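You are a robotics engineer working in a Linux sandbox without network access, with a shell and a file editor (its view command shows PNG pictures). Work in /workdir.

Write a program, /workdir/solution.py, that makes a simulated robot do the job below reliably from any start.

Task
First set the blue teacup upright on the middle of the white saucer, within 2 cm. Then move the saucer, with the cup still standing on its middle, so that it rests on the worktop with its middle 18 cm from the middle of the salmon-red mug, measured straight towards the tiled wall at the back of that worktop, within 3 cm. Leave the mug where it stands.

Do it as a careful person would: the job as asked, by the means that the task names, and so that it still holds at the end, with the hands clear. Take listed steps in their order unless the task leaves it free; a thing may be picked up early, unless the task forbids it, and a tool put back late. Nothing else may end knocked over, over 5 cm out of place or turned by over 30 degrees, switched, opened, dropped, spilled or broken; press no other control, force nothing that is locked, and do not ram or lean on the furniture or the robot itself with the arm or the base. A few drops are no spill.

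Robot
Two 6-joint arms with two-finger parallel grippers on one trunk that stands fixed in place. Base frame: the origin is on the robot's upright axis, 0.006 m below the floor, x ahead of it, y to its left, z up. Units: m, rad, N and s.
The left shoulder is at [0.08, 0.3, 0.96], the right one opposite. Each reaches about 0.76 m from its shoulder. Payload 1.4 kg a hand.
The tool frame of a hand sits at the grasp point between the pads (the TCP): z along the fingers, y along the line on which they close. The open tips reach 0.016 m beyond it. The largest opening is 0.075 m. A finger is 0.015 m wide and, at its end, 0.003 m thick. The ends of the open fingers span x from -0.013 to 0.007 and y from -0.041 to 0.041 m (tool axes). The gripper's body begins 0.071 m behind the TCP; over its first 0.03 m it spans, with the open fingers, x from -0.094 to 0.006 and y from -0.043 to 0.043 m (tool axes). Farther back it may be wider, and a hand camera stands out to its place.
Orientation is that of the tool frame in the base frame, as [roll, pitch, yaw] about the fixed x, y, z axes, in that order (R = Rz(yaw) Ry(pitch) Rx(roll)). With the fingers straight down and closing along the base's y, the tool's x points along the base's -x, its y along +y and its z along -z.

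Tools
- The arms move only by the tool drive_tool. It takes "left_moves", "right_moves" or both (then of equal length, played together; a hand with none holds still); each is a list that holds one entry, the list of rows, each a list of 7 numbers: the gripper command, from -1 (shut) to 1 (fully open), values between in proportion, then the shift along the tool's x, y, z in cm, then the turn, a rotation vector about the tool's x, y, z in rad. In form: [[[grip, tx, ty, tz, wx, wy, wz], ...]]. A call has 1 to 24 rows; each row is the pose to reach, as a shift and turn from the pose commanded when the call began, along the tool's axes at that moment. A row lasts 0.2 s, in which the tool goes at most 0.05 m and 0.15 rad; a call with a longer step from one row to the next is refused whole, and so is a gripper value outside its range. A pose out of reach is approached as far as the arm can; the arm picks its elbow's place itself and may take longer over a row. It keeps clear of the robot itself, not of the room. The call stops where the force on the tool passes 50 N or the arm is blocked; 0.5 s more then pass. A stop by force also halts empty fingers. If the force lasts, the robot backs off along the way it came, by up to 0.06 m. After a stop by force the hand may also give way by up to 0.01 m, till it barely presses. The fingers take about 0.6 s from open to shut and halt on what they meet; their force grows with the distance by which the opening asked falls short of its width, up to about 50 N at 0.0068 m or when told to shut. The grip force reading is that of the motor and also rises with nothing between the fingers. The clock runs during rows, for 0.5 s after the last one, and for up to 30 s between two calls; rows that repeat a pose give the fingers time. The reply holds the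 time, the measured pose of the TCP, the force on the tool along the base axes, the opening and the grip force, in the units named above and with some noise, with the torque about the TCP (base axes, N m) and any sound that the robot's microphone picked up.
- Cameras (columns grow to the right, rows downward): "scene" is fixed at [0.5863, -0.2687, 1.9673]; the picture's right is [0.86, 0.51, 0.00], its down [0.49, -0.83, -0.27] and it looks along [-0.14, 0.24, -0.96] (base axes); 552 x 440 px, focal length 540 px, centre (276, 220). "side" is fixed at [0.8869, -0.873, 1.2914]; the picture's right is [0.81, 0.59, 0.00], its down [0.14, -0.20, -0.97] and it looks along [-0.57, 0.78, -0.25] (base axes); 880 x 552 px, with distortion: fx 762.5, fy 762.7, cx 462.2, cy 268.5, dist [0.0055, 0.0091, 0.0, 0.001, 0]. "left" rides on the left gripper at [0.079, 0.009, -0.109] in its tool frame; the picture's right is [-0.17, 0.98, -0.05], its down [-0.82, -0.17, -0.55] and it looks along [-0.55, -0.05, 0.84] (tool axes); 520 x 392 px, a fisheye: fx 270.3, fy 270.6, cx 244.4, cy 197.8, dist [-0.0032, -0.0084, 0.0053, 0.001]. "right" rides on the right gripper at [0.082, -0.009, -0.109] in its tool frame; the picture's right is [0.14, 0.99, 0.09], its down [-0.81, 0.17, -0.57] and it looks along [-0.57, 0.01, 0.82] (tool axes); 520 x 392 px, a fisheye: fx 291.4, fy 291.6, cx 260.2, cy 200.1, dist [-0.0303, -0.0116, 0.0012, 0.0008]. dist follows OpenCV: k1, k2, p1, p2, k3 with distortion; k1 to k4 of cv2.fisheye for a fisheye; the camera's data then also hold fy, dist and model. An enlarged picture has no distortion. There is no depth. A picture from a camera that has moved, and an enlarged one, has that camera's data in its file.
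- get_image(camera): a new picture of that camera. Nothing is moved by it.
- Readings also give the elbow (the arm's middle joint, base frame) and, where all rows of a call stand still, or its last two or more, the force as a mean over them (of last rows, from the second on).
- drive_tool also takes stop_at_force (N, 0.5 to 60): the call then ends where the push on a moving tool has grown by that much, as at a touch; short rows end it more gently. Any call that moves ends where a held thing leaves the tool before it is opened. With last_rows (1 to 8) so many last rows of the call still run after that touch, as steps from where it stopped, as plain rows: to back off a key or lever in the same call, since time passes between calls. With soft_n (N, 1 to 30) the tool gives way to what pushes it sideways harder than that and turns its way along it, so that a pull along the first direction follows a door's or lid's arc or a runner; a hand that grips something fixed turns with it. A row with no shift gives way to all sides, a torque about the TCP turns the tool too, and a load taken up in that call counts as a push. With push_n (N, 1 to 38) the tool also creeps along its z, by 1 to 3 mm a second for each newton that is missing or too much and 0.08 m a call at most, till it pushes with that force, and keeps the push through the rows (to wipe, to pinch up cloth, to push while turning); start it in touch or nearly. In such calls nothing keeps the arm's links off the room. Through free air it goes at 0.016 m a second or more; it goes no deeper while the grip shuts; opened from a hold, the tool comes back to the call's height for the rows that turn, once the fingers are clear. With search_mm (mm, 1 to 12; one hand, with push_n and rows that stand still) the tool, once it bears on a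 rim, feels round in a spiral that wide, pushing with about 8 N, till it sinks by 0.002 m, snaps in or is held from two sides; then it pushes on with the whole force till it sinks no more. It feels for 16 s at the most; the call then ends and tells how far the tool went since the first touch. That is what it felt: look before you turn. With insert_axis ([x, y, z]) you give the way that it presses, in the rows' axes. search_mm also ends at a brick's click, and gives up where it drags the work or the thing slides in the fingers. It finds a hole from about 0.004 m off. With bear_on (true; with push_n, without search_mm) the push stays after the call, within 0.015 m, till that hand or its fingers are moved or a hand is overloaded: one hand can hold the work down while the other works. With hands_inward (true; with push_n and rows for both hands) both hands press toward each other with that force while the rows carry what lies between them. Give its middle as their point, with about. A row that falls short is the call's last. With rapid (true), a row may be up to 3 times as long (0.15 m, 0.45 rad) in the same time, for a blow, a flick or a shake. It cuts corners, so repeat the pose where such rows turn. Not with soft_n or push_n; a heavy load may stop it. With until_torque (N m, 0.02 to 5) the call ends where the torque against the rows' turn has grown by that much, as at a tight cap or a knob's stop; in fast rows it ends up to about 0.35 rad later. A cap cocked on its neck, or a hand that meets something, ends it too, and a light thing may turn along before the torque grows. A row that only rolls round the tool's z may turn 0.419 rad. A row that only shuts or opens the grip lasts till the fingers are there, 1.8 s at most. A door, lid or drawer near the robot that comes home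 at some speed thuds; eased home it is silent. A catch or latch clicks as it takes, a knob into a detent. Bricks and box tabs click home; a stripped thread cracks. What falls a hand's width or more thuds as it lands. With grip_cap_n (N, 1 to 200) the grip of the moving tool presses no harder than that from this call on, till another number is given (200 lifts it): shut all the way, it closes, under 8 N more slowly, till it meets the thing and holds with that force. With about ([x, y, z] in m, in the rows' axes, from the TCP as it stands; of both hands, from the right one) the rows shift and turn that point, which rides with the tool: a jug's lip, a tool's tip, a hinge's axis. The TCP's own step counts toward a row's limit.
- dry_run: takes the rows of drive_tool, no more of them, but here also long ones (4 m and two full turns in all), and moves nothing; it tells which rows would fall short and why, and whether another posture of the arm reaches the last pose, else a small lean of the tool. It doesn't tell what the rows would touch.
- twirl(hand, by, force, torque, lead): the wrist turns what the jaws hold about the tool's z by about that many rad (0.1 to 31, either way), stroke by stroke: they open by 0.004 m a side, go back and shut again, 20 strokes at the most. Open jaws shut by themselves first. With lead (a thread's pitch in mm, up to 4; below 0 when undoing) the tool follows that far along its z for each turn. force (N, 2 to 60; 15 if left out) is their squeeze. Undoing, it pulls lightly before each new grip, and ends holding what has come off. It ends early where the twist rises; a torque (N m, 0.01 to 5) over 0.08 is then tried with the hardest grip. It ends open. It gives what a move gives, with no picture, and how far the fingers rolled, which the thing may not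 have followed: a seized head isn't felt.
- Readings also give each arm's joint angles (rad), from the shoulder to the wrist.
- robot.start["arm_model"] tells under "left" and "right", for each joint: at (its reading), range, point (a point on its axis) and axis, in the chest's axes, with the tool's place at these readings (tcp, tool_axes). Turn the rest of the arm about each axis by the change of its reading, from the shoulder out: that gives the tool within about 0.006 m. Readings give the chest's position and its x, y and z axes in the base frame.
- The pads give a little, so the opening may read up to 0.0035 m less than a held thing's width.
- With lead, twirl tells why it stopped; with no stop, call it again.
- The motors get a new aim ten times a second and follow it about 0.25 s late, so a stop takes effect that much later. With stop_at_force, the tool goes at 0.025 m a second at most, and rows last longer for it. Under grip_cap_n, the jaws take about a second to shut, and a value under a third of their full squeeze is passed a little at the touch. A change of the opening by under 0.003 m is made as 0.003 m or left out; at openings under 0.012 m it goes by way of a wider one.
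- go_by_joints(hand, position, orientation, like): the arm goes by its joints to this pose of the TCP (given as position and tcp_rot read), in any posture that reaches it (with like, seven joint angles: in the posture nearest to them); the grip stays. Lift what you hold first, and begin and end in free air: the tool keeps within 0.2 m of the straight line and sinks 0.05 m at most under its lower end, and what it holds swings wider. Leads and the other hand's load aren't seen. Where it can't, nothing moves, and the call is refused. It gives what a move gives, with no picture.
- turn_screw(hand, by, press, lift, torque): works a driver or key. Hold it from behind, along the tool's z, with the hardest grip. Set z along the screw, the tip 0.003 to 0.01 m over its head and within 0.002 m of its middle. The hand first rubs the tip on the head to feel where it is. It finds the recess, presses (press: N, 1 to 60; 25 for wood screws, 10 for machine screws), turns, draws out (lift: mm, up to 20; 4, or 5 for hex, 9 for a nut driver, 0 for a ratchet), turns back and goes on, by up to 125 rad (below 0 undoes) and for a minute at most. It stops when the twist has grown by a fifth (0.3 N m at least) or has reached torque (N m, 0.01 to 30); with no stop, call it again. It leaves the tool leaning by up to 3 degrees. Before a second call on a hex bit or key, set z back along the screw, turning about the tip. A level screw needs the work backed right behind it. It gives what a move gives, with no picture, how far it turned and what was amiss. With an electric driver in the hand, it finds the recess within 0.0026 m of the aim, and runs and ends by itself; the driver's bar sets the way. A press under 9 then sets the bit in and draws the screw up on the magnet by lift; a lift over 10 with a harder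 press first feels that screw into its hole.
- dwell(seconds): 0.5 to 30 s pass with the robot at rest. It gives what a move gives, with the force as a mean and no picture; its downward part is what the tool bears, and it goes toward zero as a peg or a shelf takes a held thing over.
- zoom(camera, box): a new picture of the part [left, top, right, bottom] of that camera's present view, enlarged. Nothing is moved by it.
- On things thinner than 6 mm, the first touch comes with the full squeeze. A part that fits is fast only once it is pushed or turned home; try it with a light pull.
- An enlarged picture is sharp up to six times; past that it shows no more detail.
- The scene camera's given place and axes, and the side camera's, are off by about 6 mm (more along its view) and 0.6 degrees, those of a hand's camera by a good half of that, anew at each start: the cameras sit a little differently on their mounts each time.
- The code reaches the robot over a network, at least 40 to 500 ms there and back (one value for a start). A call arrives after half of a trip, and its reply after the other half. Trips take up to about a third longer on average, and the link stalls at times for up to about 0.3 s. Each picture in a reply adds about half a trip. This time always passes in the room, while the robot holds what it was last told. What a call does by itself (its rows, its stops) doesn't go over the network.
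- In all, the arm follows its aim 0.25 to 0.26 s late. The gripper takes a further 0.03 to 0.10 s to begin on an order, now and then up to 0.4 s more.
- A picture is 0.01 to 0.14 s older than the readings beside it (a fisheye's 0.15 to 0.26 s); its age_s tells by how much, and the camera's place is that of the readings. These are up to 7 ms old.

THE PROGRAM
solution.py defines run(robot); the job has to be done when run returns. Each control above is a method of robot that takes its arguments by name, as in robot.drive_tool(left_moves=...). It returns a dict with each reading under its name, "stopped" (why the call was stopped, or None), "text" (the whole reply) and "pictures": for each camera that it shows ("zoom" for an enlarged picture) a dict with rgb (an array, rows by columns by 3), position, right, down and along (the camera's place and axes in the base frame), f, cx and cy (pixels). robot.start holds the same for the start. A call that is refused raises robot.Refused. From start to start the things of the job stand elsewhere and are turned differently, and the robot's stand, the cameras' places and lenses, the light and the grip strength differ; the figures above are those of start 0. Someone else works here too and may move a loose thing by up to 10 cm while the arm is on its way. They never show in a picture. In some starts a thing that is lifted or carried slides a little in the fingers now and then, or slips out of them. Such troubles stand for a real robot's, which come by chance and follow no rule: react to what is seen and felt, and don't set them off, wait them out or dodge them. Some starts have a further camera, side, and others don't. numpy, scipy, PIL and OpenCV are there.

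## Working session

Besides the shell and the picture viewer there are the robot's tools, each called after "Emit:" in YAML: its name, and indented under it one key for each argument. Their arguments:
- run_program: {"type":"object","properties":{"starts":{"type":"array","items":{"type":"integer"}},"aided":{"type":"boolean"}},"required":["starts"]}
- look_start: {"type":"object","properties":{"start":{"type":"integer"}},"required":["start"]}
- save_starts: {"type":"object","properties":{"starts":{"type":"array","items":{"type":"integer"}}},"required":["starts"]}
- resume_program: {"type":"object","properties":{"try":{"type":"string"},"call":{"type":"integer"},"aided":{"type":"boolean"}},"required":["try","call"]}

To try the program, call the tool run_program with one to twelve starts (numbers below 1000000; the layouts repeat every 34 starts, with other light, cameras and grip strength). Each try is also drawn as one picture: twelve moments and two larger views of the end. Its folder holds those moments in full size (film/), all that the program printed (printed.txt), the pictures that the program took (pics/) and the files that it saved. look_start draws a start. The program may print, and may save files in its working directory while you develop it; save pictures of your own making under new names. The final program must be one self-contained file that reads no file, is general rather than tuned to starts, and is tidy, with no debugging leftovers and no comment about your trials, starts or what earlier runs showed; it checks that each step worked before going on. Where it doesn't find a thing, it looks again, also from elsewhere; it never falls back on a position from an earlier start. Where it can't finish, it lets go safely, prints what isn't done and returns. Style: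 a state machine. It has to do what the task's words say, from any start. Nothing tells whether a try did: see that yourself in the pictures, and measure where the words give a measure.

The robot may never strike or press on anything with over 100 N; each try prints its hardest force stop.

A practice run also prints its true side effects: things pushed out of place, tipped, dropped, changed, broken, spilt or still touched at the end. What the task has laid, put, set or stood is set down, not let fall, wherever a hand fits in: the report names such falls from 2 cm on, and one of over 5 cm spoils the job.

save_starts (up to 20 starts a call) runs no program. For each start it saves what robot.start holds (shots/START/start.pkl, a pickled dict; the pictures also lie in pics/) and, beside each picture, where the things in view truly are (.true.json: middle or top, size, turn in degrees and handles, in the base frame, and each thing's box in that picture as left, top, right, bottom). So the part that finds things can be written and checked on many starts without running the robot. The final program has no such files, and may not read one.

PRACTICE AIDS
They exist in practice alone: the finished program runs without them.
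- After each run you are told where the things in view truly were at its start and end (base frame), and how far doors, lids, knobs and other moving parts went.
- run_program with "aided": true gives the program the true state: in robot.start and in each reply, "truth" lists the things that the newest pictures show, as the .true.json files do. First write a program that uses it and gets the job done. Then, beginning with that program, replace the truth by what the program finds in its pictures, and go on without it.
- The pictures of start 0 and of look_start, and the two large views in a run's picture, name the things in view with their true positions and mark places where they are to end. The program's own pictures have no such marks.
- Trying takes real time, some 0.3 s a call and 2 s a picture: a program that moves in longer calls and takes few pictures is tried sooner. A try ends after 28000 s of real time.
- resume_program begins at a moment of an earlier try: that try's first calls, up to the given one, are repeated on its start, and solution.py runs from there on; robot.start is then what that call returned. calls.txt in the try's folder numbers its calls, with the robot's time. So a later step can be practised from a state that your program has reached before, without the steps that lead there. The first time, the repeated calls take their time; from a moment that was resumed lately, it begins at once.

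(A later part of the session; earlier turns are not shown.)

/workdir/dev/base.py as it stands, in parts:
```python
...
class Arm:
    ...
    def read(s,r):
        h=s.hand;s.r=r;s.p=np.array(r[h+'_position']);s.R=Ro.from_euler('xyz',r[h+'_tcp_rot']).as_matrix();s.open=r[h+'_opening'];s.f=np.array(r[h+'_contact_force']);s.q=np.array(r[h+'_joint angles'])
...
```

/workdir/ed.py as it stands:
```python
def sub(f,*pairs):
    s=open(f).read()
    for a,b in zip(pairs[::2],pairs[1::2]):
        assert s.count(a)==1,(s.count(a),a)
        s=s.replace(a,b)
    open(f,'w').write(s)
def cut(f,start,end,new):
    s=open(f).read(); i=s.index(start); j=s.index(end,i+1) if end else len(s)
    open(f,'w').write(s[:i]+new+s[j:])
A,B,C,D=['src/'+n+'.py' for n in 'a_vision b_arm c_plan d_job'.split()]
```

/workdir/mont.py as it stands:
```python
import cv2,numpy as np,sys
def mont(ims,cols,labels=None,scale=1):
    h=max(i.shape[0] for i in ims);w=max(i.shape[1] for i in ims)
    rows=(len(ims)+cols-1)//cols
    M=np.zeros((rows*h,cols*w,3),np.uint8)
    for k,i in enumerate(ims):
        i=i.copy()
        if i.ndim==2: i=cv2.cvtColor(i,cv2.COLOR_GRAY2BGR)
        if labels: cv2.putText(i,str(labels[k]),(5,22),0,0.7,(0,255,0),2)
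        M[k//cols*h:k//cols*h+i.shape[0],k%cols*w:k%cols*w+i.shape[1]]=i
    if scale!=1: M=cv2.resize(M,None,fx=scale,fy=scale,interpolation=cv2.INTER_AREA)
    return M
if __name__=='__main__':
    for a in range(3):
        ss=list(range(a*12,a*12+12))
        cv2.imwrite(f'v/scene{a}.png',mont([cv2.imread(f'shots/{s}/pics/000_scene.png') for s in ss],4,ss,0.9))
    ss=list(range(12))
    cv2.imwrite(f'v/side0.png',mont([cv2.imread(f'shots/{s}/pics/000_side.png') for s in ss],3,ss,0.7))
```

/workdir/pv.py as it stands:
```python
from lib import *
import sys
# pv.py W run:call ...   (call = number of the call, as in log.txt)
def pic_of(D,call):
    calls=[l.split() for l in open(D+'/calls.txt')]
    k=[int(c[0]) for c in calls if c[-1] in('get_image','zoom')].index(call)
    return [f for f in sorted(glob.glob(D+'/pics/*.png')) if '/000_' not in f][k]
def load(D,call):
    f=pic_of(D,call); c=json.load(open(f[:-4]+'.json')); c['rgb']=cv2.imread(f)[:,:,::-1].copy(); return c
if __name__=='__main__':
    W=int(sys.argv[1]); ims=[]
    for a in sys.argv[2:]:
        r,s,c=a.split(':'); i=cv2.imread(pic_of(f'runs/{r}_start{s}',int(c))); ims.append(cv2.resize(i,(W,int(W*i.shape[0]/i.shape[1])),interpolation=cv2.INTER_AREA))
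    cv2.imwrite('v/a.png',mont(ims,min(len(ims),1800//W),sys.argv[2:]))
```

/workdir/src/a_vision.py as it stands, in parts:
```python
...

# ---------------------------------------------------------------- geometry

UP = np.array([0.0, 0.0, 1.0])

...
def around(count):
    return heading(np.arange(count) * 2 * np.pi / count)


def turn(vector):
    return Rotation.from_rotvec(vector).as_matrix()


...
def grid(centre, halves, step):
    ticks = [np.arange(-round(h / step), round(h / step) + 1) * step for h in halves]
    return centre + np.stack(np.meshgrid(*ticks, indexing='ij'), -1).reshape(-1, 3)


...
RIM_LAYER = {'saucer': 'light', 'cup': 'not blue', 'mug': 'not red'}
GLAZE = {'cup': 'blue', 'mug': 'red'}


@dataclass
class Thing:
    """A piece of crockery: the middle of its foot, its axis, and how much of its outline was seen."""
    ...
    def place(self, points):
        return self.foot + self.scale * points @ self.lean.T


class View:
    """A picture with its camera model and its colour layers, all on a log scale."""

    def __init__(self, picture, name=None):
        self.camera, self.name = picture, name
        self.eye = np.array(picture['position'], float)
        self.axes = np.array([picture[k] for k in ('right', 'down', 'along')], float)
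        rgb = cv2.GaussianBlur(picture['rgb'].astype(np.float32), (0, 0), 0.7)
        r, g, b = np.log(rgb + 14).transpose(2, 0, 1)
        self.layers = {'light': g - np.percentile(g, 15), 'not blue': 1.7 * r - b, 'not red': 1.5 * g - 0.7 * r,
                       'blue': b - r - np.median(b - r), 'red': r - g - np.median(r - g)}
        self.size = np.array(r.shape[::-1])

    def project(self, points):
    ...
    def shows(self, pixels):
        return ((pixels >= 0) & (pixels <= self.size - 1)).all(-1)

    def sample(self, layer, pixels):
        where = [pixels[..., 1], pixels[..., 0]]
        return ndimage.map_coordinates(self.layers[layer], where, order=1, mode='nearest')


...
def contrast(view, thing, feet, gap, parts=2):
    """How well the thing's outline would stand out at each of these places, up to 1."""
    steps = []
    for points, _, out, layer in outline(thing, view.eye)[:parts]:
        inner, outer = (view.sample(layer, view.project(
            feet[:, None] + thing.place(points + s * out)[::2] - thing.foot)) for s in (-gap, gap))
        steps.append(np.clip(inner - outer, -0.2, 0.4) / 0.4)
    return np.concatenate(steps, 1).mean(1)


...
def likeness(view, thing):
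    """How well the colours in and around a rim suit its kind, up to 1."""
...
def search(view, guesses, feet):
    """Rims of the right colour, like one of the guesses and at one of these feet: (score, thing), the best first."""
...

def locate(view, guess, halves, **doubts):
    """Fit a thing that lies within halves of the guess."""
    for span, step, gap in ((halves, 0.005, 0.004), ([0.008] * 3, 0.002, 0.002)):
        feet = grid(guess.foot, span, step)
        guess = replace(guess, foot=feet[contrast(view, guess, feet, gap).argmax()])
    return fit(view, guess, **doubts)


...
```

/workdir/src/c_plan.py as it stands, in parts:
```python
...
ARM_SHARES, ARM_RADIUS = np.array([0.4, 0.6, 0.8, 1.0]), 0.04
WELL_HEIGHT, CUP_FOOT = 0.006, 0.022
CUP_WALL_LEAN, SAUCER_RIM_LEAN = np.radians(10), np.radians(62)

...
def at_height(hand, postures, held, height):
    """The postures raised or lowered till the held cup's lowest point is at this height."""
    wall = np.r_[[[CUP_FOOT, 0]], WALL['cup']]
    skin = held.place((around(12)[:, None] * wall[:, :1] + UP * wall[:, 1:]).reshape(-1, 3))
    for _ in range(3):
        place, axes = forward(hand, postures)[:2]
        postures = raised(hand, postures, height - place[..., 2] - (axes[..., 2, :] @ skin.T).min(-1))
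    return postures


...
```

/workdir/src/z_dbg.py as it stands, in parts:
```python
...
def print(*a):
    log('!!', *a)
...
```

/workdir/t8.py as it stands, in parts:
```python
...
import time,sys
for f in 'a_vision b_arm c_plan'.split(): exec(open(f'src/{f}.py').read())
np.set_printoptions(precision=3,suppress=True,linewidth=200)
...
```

Emit:
resume_program:
  try: "010_start26"
  call: 84
  aided: true

```text
start 26: the program ran to its end; ended at 138 s after 9 calls; force stops 0; side effects: saucer is still touched; picture: runs/012_start26/film.png
truly, at the start (base frame, m): teacup middle [0.676, -0.037, 0.945], turned -98.0 degrees; saucer middle [0.529, 0.037, 0.924], turned -84.0 degrees; deep worktop top [0.851, 0.046, 0.914], turned -94.0 degrees; mug middle [0.523, 0.214, 0.961], turned 86.0 degrees; lid middle [0.598, 0.341, 1.008], turned -92.0 degrees; spice jar middle [0.598, 0.341, 0.964], turned -92.0 degrees; teaspoon middle [0.599, -0.349, 0.921], turned 23.0 degrees; juice glass middle [0.641, -0.528, 0.955], turned -121.0 degrees; top drawer unit drawer middle [0.511, -0.263, 0.783], slid to 0.0 (shut 0.0, open 0.475); oven temperature dial middle [0.491, -0.726, 0.817], turned to 0.0 degrees (shut 0.0, open 270.0)
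truly, at the end (base frame, m): teacup middle [0.559, 0.028, 0.951], turned -72.0 degrees; saucer middle [0.534, 0.038, 0.926], turned -86.0 degrees; deep worktop top [0.851, 0.046, 0.914], turned -94.0 degrees; trivet middle [0.595, -0.19, 0.923], turned -86.0 degrees; mug middle [0.523, 0.214, 0.961], turned 86.0 degrees; top drawer unit drawer middle [0.511, -0.263, 0.783], slid to 0.0 (shut 0.0, open 0.475); teaspoon middle [0.599, -0.349, 0.921], turned 23.0 degrees; lid middle [0.598, 0.341, 1.008], turned -92.0 degrees; spice jar middle [0.598, 0.341, 0.964], turned -92.0 degrees; second drawer unit drawer middle [0.511, -0.263, 0.639], slid to 0.0 (shut 0.0, open 0.475); lemon middle [0.855, -0.12, 0.958], turned -64.0 degrees; lemon juicer middle [0.894, 0.025, 0.954], turned -98.0 degrees
truly, parts that move: top drawer unit drawer slides from 0 (shut) to 475 (open) mm: 0 at the start, 0 to 0 on the way, 0 at the end; oven temperature dial turns from 0 (shut) to 270 (open) degrees: 0 at the start, 0 to 0 on the way, 0 at the end; second drawer unit drawer slides from 0 (shut) to 475 (open) mm: 0 at the start, 0 to 0 on the way, 0 at the end
0.0117 [0.4712, -0.013, 0.9473] [-2.007, 0.005, -0.869] 0.0122 0.1 None ([529, 22, 951], 0) ([529, 37, 924], 0)
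0.0085 [0.4714, -0.0133, 0.9473] [-2.007, 0.005, -0.871] 0.0083 0.0 None ([529, 22, 951], 0) ([529, 37, 924], 0)
0.0053 [0.4711, -0.0135, 0.9467] [-2.012, 0.005, -0.871] 0.0063 0.4 None ([529, 22, 951], 0) ([529, 37, 924], 0)
0.0021 [0.4719, -0.0125, 0.949] [-2.003, -0.003, -0.871] 0.0023 0.8 None ([557, 28, 951], 2) ([533, 38, 925], 2)
shut [0.4731, -0.0118, 0.9508] [-1.993, -0.005, -0.869] 0.0007 60.2 None ([559, 28, 951], 4) ([534, 38, 926], 4)
[{'name': 'teacup', 'centre': [0.559, 0.028, 0.951], 'size': [0.112, 0.086, 0.062], 'yaw': -72.0, 'tilt': 4, 'foot_top_z': [0.917, 0.986], 'handles': [[0.576, -0.022, 0.96]]}, {'name': 'saucer', 'centre': [0.534, 0.038, 0.926], 'size': [0.15, 0.148, 0.02], 'yaw': -86.0, 'tilt': 4, 'foot_top_z': [0.911, 0.941]}]
```

```bash
cd /workdir && ls runs/012_start26/pics runs/012_start26; tail -12 runs/012_start26/calls.txt; python -c "
from lib import *
fs=[f for f in sorted(glob.glob('runs/012_start26/pics/*right.png'))][-3:]
cv2.imwrite('v/a.png',mont([cv2.imread(f) for f in fs],3,[f[-13:] for f in fs]))"
```

```text
runs/012_start26:
calls.txt
film
film.png
pics
printed.txt
solution.py

runs/012_start26/pics:
105_right.json
105_right.png
111_right.json
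111_right.png
113_right.json
113_right.png
82 124.4 s get_image
83 126.0 s drive_tool
84 128.0 s drive_tool
85 128.2 s get_image
86 129.3 s drive_tool
87 130.7 s drive_tool
88 131.8 s drive_tool
89 134.0 s drive_tool
90 134.2 s get_image
91 135.6 s drive_tool
92 135.8 s get_image
93 137.5 s dwell
```

View /workdir/v/a.png

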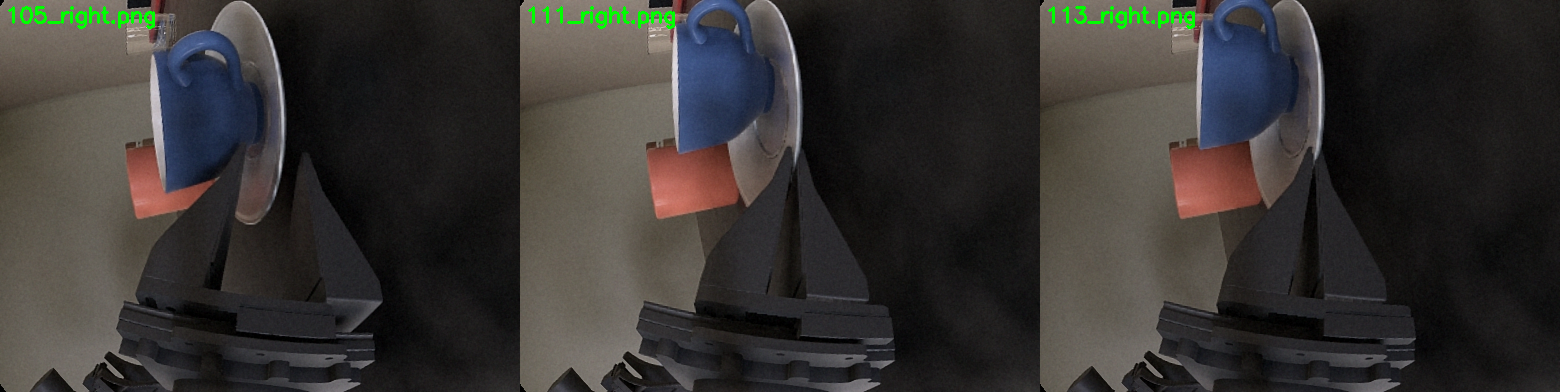

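```bash
cd /workdir && sed -n '/pinch_saucer/,/withdraw/p' runs/010_start23/log.txt | cut -c1-190 | head -20; for s in 0 1 20 23 26 38; do grep -m1 ' go ' runs/010_start$s/log.txt | cut -c1-150;  grep -A1 -m1 'pinch_cup' -B1 runs/010_start$s/log.txt | head -1| cut -c1-150; done
cat > solution.py <<'EOF'
import numpy as np
def run(robot):
    def show(tag,r):
        T={t['name']:t for t in r.get('truth') or []}
        print(tag,r['clock'],r['right_position'],r['right_opening'],r['right_grasp_force'],r['stopped'],*[(np.round(np.array(T[n]['centre'])*1000).astype(int).tolist(),T[n]['tilt']) for n in ('teacup','saucer') if n in T])
    for o in (0.0117,0.0085,0.0053,0.0021,0.02,0,0.02,0,0.02):
        show(o,robot.drive_tool(right_moves=[[[o/0.0375-1,0,0,0,0,0,0]]],grip_cap_n=200))
EOF
```

```text
== pinch_saucer call 38 t=68.1 ('right', 1, 40)
  39 fit saucer [565  41 907] ax[ 2. -2.] s1.000 m0.67
  40 go [492 -28 945] err[ 0  0 -1] b62 e1.93 L0.0 o0.0264 T[555  53 947]y-72t0 S[561  49 919]y169t0
  41 fit saucer [567  41 906] ax[ 2. -3.] s1.000 m0.65
  42 go [494 -28 928] err[0 0 1] b62 e1.95 L0.0 o0.0264 T[555  53 947]y-72t0 S[561  49 919]y169t0
  43 go [516  -9 927] err[-1  0  0] b62 e1.82 L0.0 o0.0264 T[555  53 947]y-72t0 S[561  49 919]y169t0
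  44 shut7 [518  -8 929] o0.0026 T[584  46 947]y-77t3 S[563  48 921]y168t3
  45 shut18 [518  -8 929] o0.0026 T[584  46 947]y-77t3 S[563  48 921]y168t3
== slide_saucer call 45 t=79.3 
  47 go [608 172 930] err[ 2 -1  5] b64 e0.65 L0.0 o0.0024 T[654 245 947]y-57t2 S[633 241 921]y-173t2
== let_go call 47 t=86.7 
  48 go [609 172 932] err[ 1 -1  1] b64 e0.64 L0.0 o0.024 T[649 244 947]y-57t0 S[634 241 919]y-173t0
  49 go [588 137 938] err[-1  0 -4] b63 e0.98 L0.0 o0.024 T[649 244 947]y-57t0 S[634 241 919]y-173t0
== withdraw call 49 t=90.6 
  8 go [ 588 -160 1030] err[-1  1 -5] b24 e0.30 L0.0 o0.04 T[ 659 -162  946]y-86t0 S[ 477 -122  925]y-28t0
  8 go [ 588 -160 1030] err[-1  1 -5] b24 e0.30 L0.0 o0.04 T[ 659 -162  946]y-86t0 S[ 477 -122  925]y-28t0
  1 go [ 294 -247 1017] err[-2 -1 -2] b1 e1.37 L0.0 o0.0749 T[ 650 -154  942]y-106t0 S[ 517 -260  921]y96t0
  9 go [ 565 -153 1042] err[-1 -2  0] b22 e0.25 L0.0 o0.0374 T[ 650 -154  942]y-106t0 S[ 517 -260  921]y96t0
  8 go [ 649   82 1038] err[ 1  2 -7] b42 e0.27 L0.0 o0.0499 T[707  36 948]y-88t0 S[497 -81 927]y61t0
  8 go [ 649   82 1038] err[ 1  2 -7] b42 e0.27 L0.0 o0.0499 T[707  36 948]y-88t0 S[497 -81 927]y61t0
  1 go [ 303 -303 1018] err[-3  0 -1] b0 e1.37 L0.0 o0.075 T[726 -38 940]y-82t0 S[560  49 919]y169t0
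  9 go [ 664   18 1030] err[2 4 0] b53 e0.54 L0.0 o0.051 T[726 -38 940]y-82t0 S[560  49 919]y169t0
  8 go [ 606   15 1046] err[ 0  1 -2] b41 e0.30 L0.0 o0.0479 T[678 -24 945]y-98t0 S[529  37 924]y-84t0
  8 go [ 606   15 1046] err[ 0  1 -2] b41 e0.30 L0.0 o0.0479 T[678 -24 945]y-98t0 S[529  37 924]y-84t0
  1 go [ 303 -301 1017] err[-2 -1 -2] b1 e1.36 L0.0 o0.075 T[ 652 -120  938]y-87t0 S[ 514 -128  917]y103t0
  10 go [ 583 -126 1025] err[ 0  2 -4] b25 e0.24 L0.0 o0.039 T[ 652 -120  938]y-87t0 S[ 514 -128  917]y103t0
```

Emit:
resume_program:
  try: "010_start26"
  call: 84
  aided: true

```text
start 26: the program ran to its end; ended at 140 s after 9 calls; force stops 0; side effects: the hand isn't clear of saucer; picture: runs/013_start26/film.png
truly, at the start (base frame, m): teacup middle [0.676, -0.037, 0.945], turned -98.0 degrees; saucer middle [0.529, 0.037, 0.924], turned -84.0 degrees; deep worktop top [0.851, 0.046, 0.914], turned -94.0 degrees; mug middle [0.523, 0.214, 0.961], turned 86.0 degrees; lid middle [0.598, 0.341, 1.008], turned -92.0 degrees; spice jar middle [0.598, 0.341, 0.964], turned -92.0 degrees; teaspoon middle [0.599, -0.349, 0.921], turned 23.0 degrees; juice glass middle [0.641, -0.528, 0.955], turned -121.0 degrees; top drawer unit drawer middle [0.511, -0.263, 0.783], slid to 0.0 (shut 0.0, open 0.475); oven temperature dial middle [0.491, -0.726, 0.817], turned to 0.0 degrees (shut 0.0, open 270.0)
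truly, at the end (base frame, m): teacup middle [0.559, 0.028, 0.951], turned -73.0 degrees; saucer middle [0.537, 0.039, 0.924], turned -86.0 degrees; deep worktop top [0.851, 0.046, 0.914], turned -94.0 degrees; trivet middle [0.595, -0.19, 0.923], turned -86.0 degrees; mug middle [0.523, 0.214, 0.961], turned 86.0 degrees; top drawer unit drawer middle [0.511, -0.263, 0.783], slid to 0.0 (shut 0.0, open 0.475); teaspoon middle [0.599, -0.349, 0.921], turned 23.0 degrees; lid middle [0.598, 0.341, 1.008], turned -92.0 degrees; spice jar middle [0.598, 0.341, 0.964], turned -92.0 degrees; second drawer unit drawer middle [0.511, -0.263, 0.639], slid to 0.0 (shut 0.0, open 0.475); lemon middle [0.855, -0.12, 0.958], turned -64.0 degrees; lemon juicer middle [0.894, 0.025, 0.954], turned -98.0 degrees
truly, parts that move: top drawer unit drawer slides from 0 (shut) to 475 (open) mm: 0 at the start, 0 to 0 on the way, 0 at the end; oven temperature dial turns from 0 (shut) to 270 (open) degrees: 0 at the start, 0 to 0 on the way, 0 at the end; second drawer unit drawer slides from 0 (shut) to 475 (open) mm: 0 at the start, 0 to 0 on the way, 0 at the end
0.0117 129.1 [0.4712, -0.013, 0.9473] 0.0122 0.2 None ([529, 22, 951], 0) ([529, 37, 924], 0)
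0.0085 130.5 [0.4714, -0.0133, 0.9473] 0.0083 0.0 None ([529, 22, 951], 0) ([529, 37, 924], 0)
0.0053 131.8 [0.4711, -0.0135, 0.9466] 0.0063 0.1 None ([529, 22, 951], 0) ([529, 37, 924], 0)
0.0021 134.2 [0.4723, -0.0127, 0.9487] 0.0023 1.1 None ([557, 27, 951], 2) ([533, 38, 925], 2)
0.02 135.3 [0.472, -0.0126, 0.9479] 0.0201 0.0 None ([555, 27, 951], 0) ([533, 38, 924], 0)
0 136.4 [0.4732, -0.0116, 0.951] 0.0007 60.0 None ([560, 28, 951], 4) ([535, 39, 925], 4)
0.02 137.5 [0.4724, -0.0127, 0.9478] 0.0195 0.0 None ([556, 28, 951], 0) ([535, 39, 924], 0)
0 138.5 [0.4734, -0.0116, 0.9516] 0.0003 60.1 None ([559, 28, 951], 3) ([537, 39, 925], 3)
0.02 139.6 [0.4726, -0.0119, 0.9494] 0.0205 0.1 None ([559, 28, 951], 0) ([537, 39, 924], 0)
```

```bash
cd /workdir && python - <<'EOF'
from ed import *
sub(A,
"""        self.size = np.array(r.shape[::-1])
""","""        self.layers['free'] = np.ones_like(r)
        self.size = np.array(r.shape[::-1])

    def ignore(self, cup):
        \"\"\"Leave out the part of the picture that this cup covers.\"\"\"
        pixels = self.project(cup.place(cup_skin() * [1.08, 1.08, 1.06])).clip(-1e4, 1e4).astype(np.int32)
        cv2.fillConvexPoly(self.layers['free'], cv2.convexHull(pixels), 0)
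""",
"""        return ((pixels >= 0) & (pixels <= self.size - 1)).all(-1)
""","""        return ((pixels >= 0) & (pixels <= self.size - 1)).all(-1) & (self.sample('free', pixels) > 0.5)
""",
"""        self.layers['free'] = np.ones_like(r)
""","""        self.layers['free'] = np.ones(r.shape, np.float32)
""",
"""        inner, outer = (view.sample(layer, view.project(
            feet[:, None] + thing.place(points + s * out)[::2] - thing.foot)) for s in (-gap, gap))
        steps.append(np.clip(inner - outer, -0.2, 0.4) / 0.4)
""","""        inner, outer = (view.project(feet[:, None] + thing.place(points + s * out)[::2] - thing.foot)
                        for s in (-gap, gap))
        step = np.clip(view.sample(layer, inner) - view.sample(layer, outer), -0.2, 0.4) / 0.4
        steps.append(step * view.shows(inner))
""",
"""class View:""","""def cup_skin():
    wall = np.r_[[[CUP_FOOT, 0]], WALL['cup']]
    return (around(24)[:, None] * wall[:, :1] + UP * wall[:, 1:]).reshape(-1, 3)


class View:""",
"""GLAZE = {'cup': 'blue', 'mug': 'red'}
""","""GLAZE = {'cup': 'blue', 'mug': 'red'}
WELL_HEIGHT, CUP_FOOT = 0.006, 0.022
""")
sub(C,"WELL_HEIGHT, CUP_FOOT = 0.006, 0.022\n","",
"""    wall = np.r_[[[CUP_FOOT, 0]], WALL['cup']]
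    skin = held.place((around(12)[:, None] * wall[:, :1] + UP * wall[:, 1:]).reshape(-1, 3))
""","""    skin = held.place(cup_skin())
""")
EOF
cat > t9.py <<'EOF'
# offline: saucer seeded by the cup at the saucer pinch
from pv import *
import re
for f in 'a_vision'.split(): exec(open(f'src/{f}.py').read())
mm=lambda v:np.round(v*1000).astype(int)
for D in sorted(glob.glob('runs/009*')+glob.glob('runs/010*')):
    st=None
    for l in open(D+'/log.txt'):
        if l.startswith('=='): st=l.split()[1]
        m=re.search(r'T\[(.*?)\].*S\[(.*?)\]',l)
        if m: T,S=[np.array(g.split(),float)/1000 for g in m.groups()]
        if st=='pinch_saucer' and ' fit saucer' in l:
            v=View(load(D,int(l.split()[0])))
            c0=Thing('cup',T-0.031*UP); s0=Thing('saucer',S-0.01*UP)
            c=locate(v,c0,[0.04]*3); v.ignore(c)
            s=locate(v,replace(s0,foot=s0.foot+c.foot-c0.foot,axis=c.axis),[0.01]*3)
            print(D[5:],l.strip()[:75],'| cup',mm(c.foot),np.degrees(c.axis[:2]).round(),f'{c.match:.2f}','s',mm(s.foot),np.degrees(s.axis[:2]).round(),f'{s.match:.2f}','d',mm(c.foot-s.foot-c0.foot+s0.foot))
EOF
python t9.py
```

```text
009_start10 37 fit saucer [475 -40 935] ax[-3. -2.] s1.000 m0.69 | cup [473 -40 940] [-3. -1.] 0.76 s [475 -40 935] [-3. -2.] 0.67 d [ 1 -2 -1]
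009_start10 39 fit saucer [477 -41 931] ax[-2. -2.] s1.000 m0.42 | cup [468 -46 942] [-0.  4.] 0.42 s [461 -53 935] [-1.  1.] 0.26 d [11  5  1]
010_start0 72 fit saucer [ 477 -122  916] ax[0. 1.] s1.000 m0.68 | cup [ 478 -121  921] [0. 1.] 0.73 s [ 477 -122  916] [0. 1.] 0.68 d [ 0 -1 -2]
010_start0 74 fit saucer [ 478 -121  915] ax[0. 0.] s1.000 m0.61 | cup [ 479 -121  920] [0. 1.] 0.73 s [ 477 -121  915] [0. 1.] 0.65 d [ 1 -2 -2]
010_start1 54 fit saucer [ 546 -240  958] ax[0. 1.] s1.000 m0.33 | cup [ 499 -244  928] [-2. -3.] 0.38 s [ 516 -270  886] [4. 6.] 0.69 d [-18  26  35]
010_start1 71 fit saucer [ 546 -241  959] ax[-0.  1.] s1.000 m0.39 | cup [ 502 -244  928] [-2. -3.] 0.39 s [ 516 -270  886] [4. 6.] 0.68 d [-16  25  36]
010_start1 73 fit saucer [ 533 -240  970] ax[-1. -1.] s1.000 m0.32 | cup [ 516 -268  895] [4. 7.] 0.69 s [ 516 -270  890] [4. 6.] 0.61 d [-1  1 -1]
010_start1 90 fit saucer [ 577 -262  954] ax[-0.  0.] s1.000 m0.43 | cup [ 499 -242  930] [-2. -4.] 0.41 s [ 492 -242  911] [ 2. -0.] 0.29 d [ 6 -2 13]
010_start1 93 fit saucer [ 590 -250  962] ax[-1.  1.] s1.000 m0.31 | cup [ 518 -268  895] [4. 6.] 0.67 s [ 517 -270  890] [4. 6.] 0.69 d [-1  0 -1]
010_start1 110 fit saucer [ 549 -243  957] ax[-0.  1.] s1.000 m0.32 | cup [ 501 -243  928] [-2. -3.] 0.41 s [ 517 -270  886] [4. 6.] 0.68 d [-17  26  36]
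010_start1 127 fit saucer [ 574 -261  954] ax[0. 0.] s1.000 m0.38 | cup [ 501 -245  929] [-2. -3.] 0.42 s [ 517 -270  886] [3. 6.] 0.65 d [-17  24  37]
010_start20 45 fit saucer [506 -82 902] ax[1. 2.] s1.000 m0.67 | cup [502 -82 908] [2. 2.] 0.82 s [506 -82 902] [1. 2.] 0.64 d [-2 -3  0]
010_start20 47 fit saucer [507 -80 902] ax[1. 2.] s1.000 m0.64 | cup [506 -77 907] [1. 2.] 0.82 s [507 -80 902] [1. 2.] 0.60 d [ 1  0 -1]
010_start23 39 fit saucer [565  41 907] ax[ 2. -2.] s1.000 m0.67 | cup [558  42 913] [ 2. -2.] 0.75 s [565  41 907] [ 2. -2.] 0.65 d [-1 -3 -1]
010_start23 41 fit saucer [567  41 906] ax[ 2. -3.] s1.000 m0.65 | cup [563  45 911] [ 2. -2.] 0.73 s [567  41 906] [ 2. -3.] 0.62 d [ 2  0 -2]
010_start26 80 fit saucer [523  39 932] ax[-2. -2.] s1.000 m0.68 | cup [520  35 937] [-2. -2.] 0.74 s [523  39 932] [-2. -2.] 0.67 d [ 0 -2 -1]
010_start26 82 fit saucer [522  38 931] ax[-2. -2.] s1.000 m0.58 | cup [519  34 936] [-2. -2.] 0.74 s [522  38 931] [-2. -2.] 0.56 d [ 0 -2 -1]
010_start38 39 fit saucer [ 518 -132  904] ax[-0.  1.] s1.000 m0.69 | cup [ 516 -135  910] [-0.  1.] 0.72 s [ 518 -132  904] [-0.  1.] 0.67 d [-1 -3  0]
010_start38 41 fit saucer [ 518 -130  903] ax[-0.  1.] s1.000 m0.67 | cup [ 519 -130  908] [-0.  1.] 0.65 s [ 518 -130  903] [-0.  1.] 0.65 d [ 2  0 -1]
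```

```bash
cd /workdir && python - <<'EOF'
from ed import *
cut(A,"def locate(","\n\n# ------",'''def locate(view, guess, halves, lean=0.1, **doubts):
    """Fit a thing that lies within halves of the guess."""
    fits = []
    for sway in (0 * UP, *(lean * around(6))):
        thing = replace(guess, axis=turn(sway) @ guess.axis)
        for span, step, gap in ((halves, 0.005, 0.004), (np.minimum(halves, 0.008), 0.002, 0.002)):
            feet = grid(thing.foot, span, step)
            thing.foot = feet[contrast(view, thing, feet, gap).argmax()]
        fits.append(fit(view, thing, lean=lean, **doubts))
        if fits[-1].match > 0.6:
            break
    return max(fits, key=lambda thing: thing.match)
''')
EOF
time python t9.py | cut -c1-14,60-
```

```text
009_start10 37m0.69 | cup [473 -40 940] [-3. -1.] 0.76 s [475 -40 935] [-3. -2.] 0.67 d [ 1 -2 -1]
009_start10 39m0.42 | cup [473 -40 940] [-4. -3.] 0.46 s [472 -41 935] [-3. -2.] 0.64 d [ 4 -1 -1]
010_start0 72 m0.68 | cup [ 478 -121  921] [0. 1.] 0.73 s [ 477 -122  916] [0. 1.] 0.68 d [ 0 -1 -2]
010_start0 74 m0.61 | cup [ 479 -121  920] [0. 1.] 0.73 s [ 477 -121  915] [0. 1.] 0.65 d [ 1 -2 -2]
010_start1 54 m0.33 | cup [ 517 -270  891] [4. 7.] 0.77 s [ 516 -270  886] [4. 6.] 0.68 d [ 0 -1 -1]
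010_start1 71 0 m0.39 | cup [ 517 -270  892] [4. 7.] 0.75 s [ 516 -270  886] [4. 6.] 0.65 d [-1  0 -1]
010_start1 73 0 m0.32 | cup [ 516 -268  895] [4. 7.] 0.69 s [ 516 -270  890] [4. 6.] 0.61 d [-1  1 -1]
010_start1 90 0 m0.43 | cup [ 515 -269  892] [4. 7.] 0.75 s [ 517 -270  886] [4. 6.] 0.64 d [-2  1  0]
010_start1 93 0 m0.31 | cup [ 518 -268  895] [4. 6.] 0.67 s [ 517 -270  890] [4. 6.] 0.69 d [-1  0 -1]
010_start1 11000 m0.32 | cup [ 515 -269  892] [4. 7.] 0.72 s [ 517 -270  886] [4. 6.] 0.64 d [-2  0  0]
010_start1 127 m0.38 | cup [ 516 -269  892] [4. 7.] 0.73 s [ 517 -270  886] [4. 6.] 0.62 d [-2  0  0]
010_start20 45.67 | cup [502 -82 908] [2. 2.] 0.82 s [506 -82 902] [1. 2.] 0.64 d [-2 -3  0]
010_start20 47.64 | cup [506 -77 907] [1. 2.] 0.82 s [507 -80 902] [1. 2.] 0.61 d [ 1  0 -1]
010_start23 39m0.67 | cup [558  42 913] [ 2. -2.] 0.75 s [565  41 907] [ 2. -2.] 0.65 d [-1 -3 -1]
010_start23 41m0.65 | cup [563  45 911] [ 2. -2.] 0.73 s [567  41 906] [ 2. -3.] 0.62 d [ 2  0 -2]
010_start26 80m0.68 | cup [520  35 937] [-2. -2.] 0.74 s [523  39 932] [-2. -2.] 0.67 d [ 0 -2 -1]
010_start26 82m0.58 | cup [519  34 936] [-2. -2.] 0.74 s [522  38 931] [-2. -2.] 0.56 d [ 0 -2 -1]
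010_start38 3900 m0.69 | cup [ 516 -135  910] [-0.  1.] 0.72 s [ 518 -132  904] [-0.  1.] 0.67 d [-1 -3  0]
010_start38 4100 m0.67 | cup [ 519 -130  908] [-0.  1.] 0.65 s [ 518 -130  903] [-0.  1.] 0.65 d [ 2  0 -1]
real	0m4.025s
user	0m4.013s
sys	0m0.144s
```

```bash
cd /workdir && cat > t10.py <<'EOF'
# offline: saucer under the held cup
from pv import *
import re,time
for f in 'a_vision'.split(): exec(open(f'src/{f}.py').read())
mm=lambda v:np.round(v*1000).astype(int)
for D in sorted(glob.glob('runs/009*')+glob.glob('runs/010*')):
    st=None
    for l in open(D+'/log.txt'):
        if l.startswith('=='): st=l.split()[1]
        m=re.search(r'T\[(.*?)\].*S\[(.*?)\]',l)
        if m: T,S=[np.array(g.split(),float)/1000 for g in m.groups()]
        m=re.search(r'fit cup \[(.*?)\] ax\[(.*?)\]',l)
        if m:
            a=np.sin(np.radians(np.array(m.group(2).split(),float))); c0=Thing('cup',np.array(m.group(1).split(),float)/1000,np.r_[a,np.sqrt(1-a@a)])
        if st=='place_cup' and ' fit saucer' in l:
            v=View(load(D,int(l.split()[0]))); t0=time.time()
            s0=Thing('saucer',S-0.01*UP); v.ignore(c0)
            s=locate(v,s0,[0.11,0.11,0.025])
            print(D[5:],l.split()[0],l.split()[-1],'|',mm(s.foot-s0.foot),np.degrees(s.axis[:2]).round(),f'{s.match:.2f} {time.time()-t0:.1f}s')
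EOF
python t10.py
```

```text
009_start0 21 m0.68 | [-1  3  7] [2. 0.] 0.67 0.3s
009_start0 23 m0.64 | [0 2 6] [1. 0.] 0.62 0.2s
009_start10 23 m0.72 | [ 1 11 10] [-1. -4.] 0.67 0.2s
009_start10 25 m0.68 | [ 2 10  8] [-1. -4.] 0.65 0.2s
009_start20 20 m0.68 | [-2 -4 -6] [2. 1.] 0.65 0.2s
009_start20 22 m0.62 | [-1 -4 -5] [2. 1.] 0.61 0.2s
010_start0 21 m0.69 | [-1  3  7] [ 2. -0.] 0.65 0.2s
010_start0 23 m0.65 | [0 3 7] [2. 0.] 0.62 0.2s
010_start1 22 m0.79 | [-12  -2  -9] [5. 3.] 0.64 0.2s
010_start1 26 m0.72 | [-18  -3  -8] [5. 2.] 0.68 0.2s
010_start1 30 m0.67 | [-13   1  -9] [5. 3.] 0.65 0.2s
010_start1 32 m0.68 | [-11   0  -3] [5. 3.] 0.61 0.2s
010_start20 20 m0.50 | [ 0 -8 15] [-0.  3.] 0.53 1.4s
010_start20 24 m0.65 | [ -1 -11  11] [-0.  2.] 0.65 0.2s
010_start20 28 m0.53 | [ 1 -8 14] [-1.  3.] 0.50 1.4s
010_start20 30 m0.54 | [ 2 -8 13] [-0.  3.] 0.53 1.4s
010_start23 22 m0.65 | [ 6 -1 13] [-3. -1.] 0.64 0.2s
010_start23 24 m0.64 | [ 4 -3 12] [-3. -0.] 0.62 0.2s
010_start23 71 m0.50 | [3 1 9] [-2. -2.] 0.56 1.4s
010_start23 79 m0.53 | [ 5 -2 11] [-2. -0.] 0.53 1.5s
010_start23 83 m0.62 | [3 1 8] [-1. -2.] 0.62 0.2s
010_start23 85 m0.67 | [ 3 -1  8] [-2. -3.] 0.62 0.2s
010_start26 20 m0.76 | [  2 -18   8] [-1.  2.] 0.61 0.2s
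010_start26 24 m0.51 | [  3 -20   7] [1. 2.] 0.57 1.4s
010_start26 30 m0.40 | [  4 -22   5] [-0. -0.] 0.35 1.5s
010_start26 36 m0.32 | [ -17 -126  -45] [5. 3.] 0.12 1.5s
010_start26 64 m0.62 | [ 2  7 14] [-2. -3.] 0.61 0.2s
010_start26 66 m0.47 | [ 4  5 15] [-2. -3.] 0.46 1.4s
010_start26 112 m0.72 | [ 3  1 11] [-3.  1.] 0.67 0.2s
010_start26 114 m0.60 | [ 4 -1 11] [-3.  1.] 0.58 1.4s
010_start26 142 m0.74 | [ 2 -2 11] [-3.  0.] 0.71 0.2s
010_start26 144 m0.65 | [ 3 -2 10] [-3.  1.] 0.64 0.2s
010_start26 171 m0.75 | [ 3 -3 11] [-3.  0.] 0.71 0.2s
010_start26 174 m0.64 | [ 4  1 11] [-3.  1.] 0.62 0.2s
010_start38 23 m0.67 | [-5 -3  2] [1. 1.] 0.65 0.2s
010_start38 25 m0.64 | [-5 -3  2] [1. 1.] 0.62 0.2s
```

```bash
cd /workdir && cat > t11.py <<'EOF'
# offline: likeness in zooms, and the cup in the saucer's zoom
from pv import *
import re,time
for f in 'a_vision'.split(): exec(open(f'src/{f}.py').read())
mm=lambda v:np.round(v*1000).astype(int)
for D in sorted(glob.glob('runs/009*')+glob.glob('runs/010*')):
    st=None; o=[]; last=None
    for l in open(D+'/log.txt'):
        if l.startswith('=='): st=l.split()[1]
        m=re.search(r'(\d+) fit (\w+) \[(.*?)\] ax\[(.*?)\] s(\S+) m(\S+)',l)
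        if m and st=='survey' and m.group(1)!=last and float(m.group(6))>0.45:
            last=m.group(1)
            a=np.sin(np.radians(np.array(m.group(4).split(),float))); t=Thing(m.group(2),np.array(m.group(3).split(),float)/1000,np.r_[a,np.sqrt(1-a@a)],float(m.group(5)))
            v=View(load(D,int(m.group(1))))
            s=('SIDE' if v.eye[2]<1.6 else '')+f'{t.kind[0]}{likeness(v,t):.1f}'
            if t.kind=='saucer':
                c=locate(v,Thing('cup',t.foot+WELL_HEIGHT*UP),[0.04,0.04,0],lean=0.01,rise=0.002,growth=0.01)
                s+=f'(c{c.match:.2f},{likeness(v,c):.1f})'
            o.append(s)
    print(D[5:],*o[:16])
EOF
python t11.py
```

```text
009_start0 s1.0(c0.17,0.3) c1.0 m1.0 s1.0(c1.00,1.0) m1.0 s1.0(c1.00,1.0) m1.0 s1.0(c1.00,1.0) m1.0 s1.0(c1.00,1.0) m1.0
009_start10 s1.0(c0.15,0.1) c1.0 m1.0 s0.9(c1.00,1.0) c1.0 m1.0 s0.9(c0.95,1.0) c1.0 m1.0
009_start20 s1.0(c0.12,0.1) c1.0 m1.0 s1.0(c0.94,1.0) m1.0 s1.0(c0.94,1.0) m1.0 s1.0(c0.94,1.0) m1.0 s1.0(c0.94,1.0) m1.0
010_start0 s1.0(c0.17,0.2) m1.0 c1.0 s1.0(c1.00,1.0) m1.0 SIDEs0.7(c0.73,1.0) SIDEm0.5 SIDEc1.0 s1.0(c1.00,1.0) m1.0 SIDEs0.7(c0.75,1.0) SIDEm0.5 SIDEc1.0 s1.0(c1.00,1.0) m1.0 c1.0
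010_start1 s1.0(c0.17,0.4) m1.0 c1.0 s0.9(c0.87,1.0) m1.0 SIDEs0.9(c0.77,1.0) SIDEm1.0 SIDEc1.0 s0.9(c0.88,1.0) m1.0 SIDEs0.9(c0.76,1.0) SIDEm1.0 SIDEc1.0 s0.9(c0.88,1.0) m1.0 SIDEs0.9(c0.75,1.0)
010_start20 s1.0(c0.12,0.1) m1.0 c1.0 s1.0(c0.92,1.0) m1.0 c1.0 s1.0(c0.89,1.0) m1.0 c1.0
010_start23 s1.0(c0.15,0.1) m1.0 c1.0 s1.0(c1.00,1.0) m1.0 c1.0 s0.9(c0.95,1.0) m1.0 c1.0 s1.0(c0.98,1.0) m1.0 c1.0
010_start26 s1.0(c0.17,0.2) m1.0 c1.0 s1.0(c0.17,-0.4) m1.0 c1.0 s1.0(c0.95,1.0) m1.0 c1.0 s1.0(c0.94,1.0) m1.0 c1.0 s1.0(c0.91,1.0) m1.0 c1.0 s1.0(c0.89,1.0)
010_start38 s1.0(c0.12,0.2) m1.0 c1.0 s1.0(c0.86,1.0) m1.0 c1.0 s1.0(c1.00,1.0) m1.0 c1.0
```

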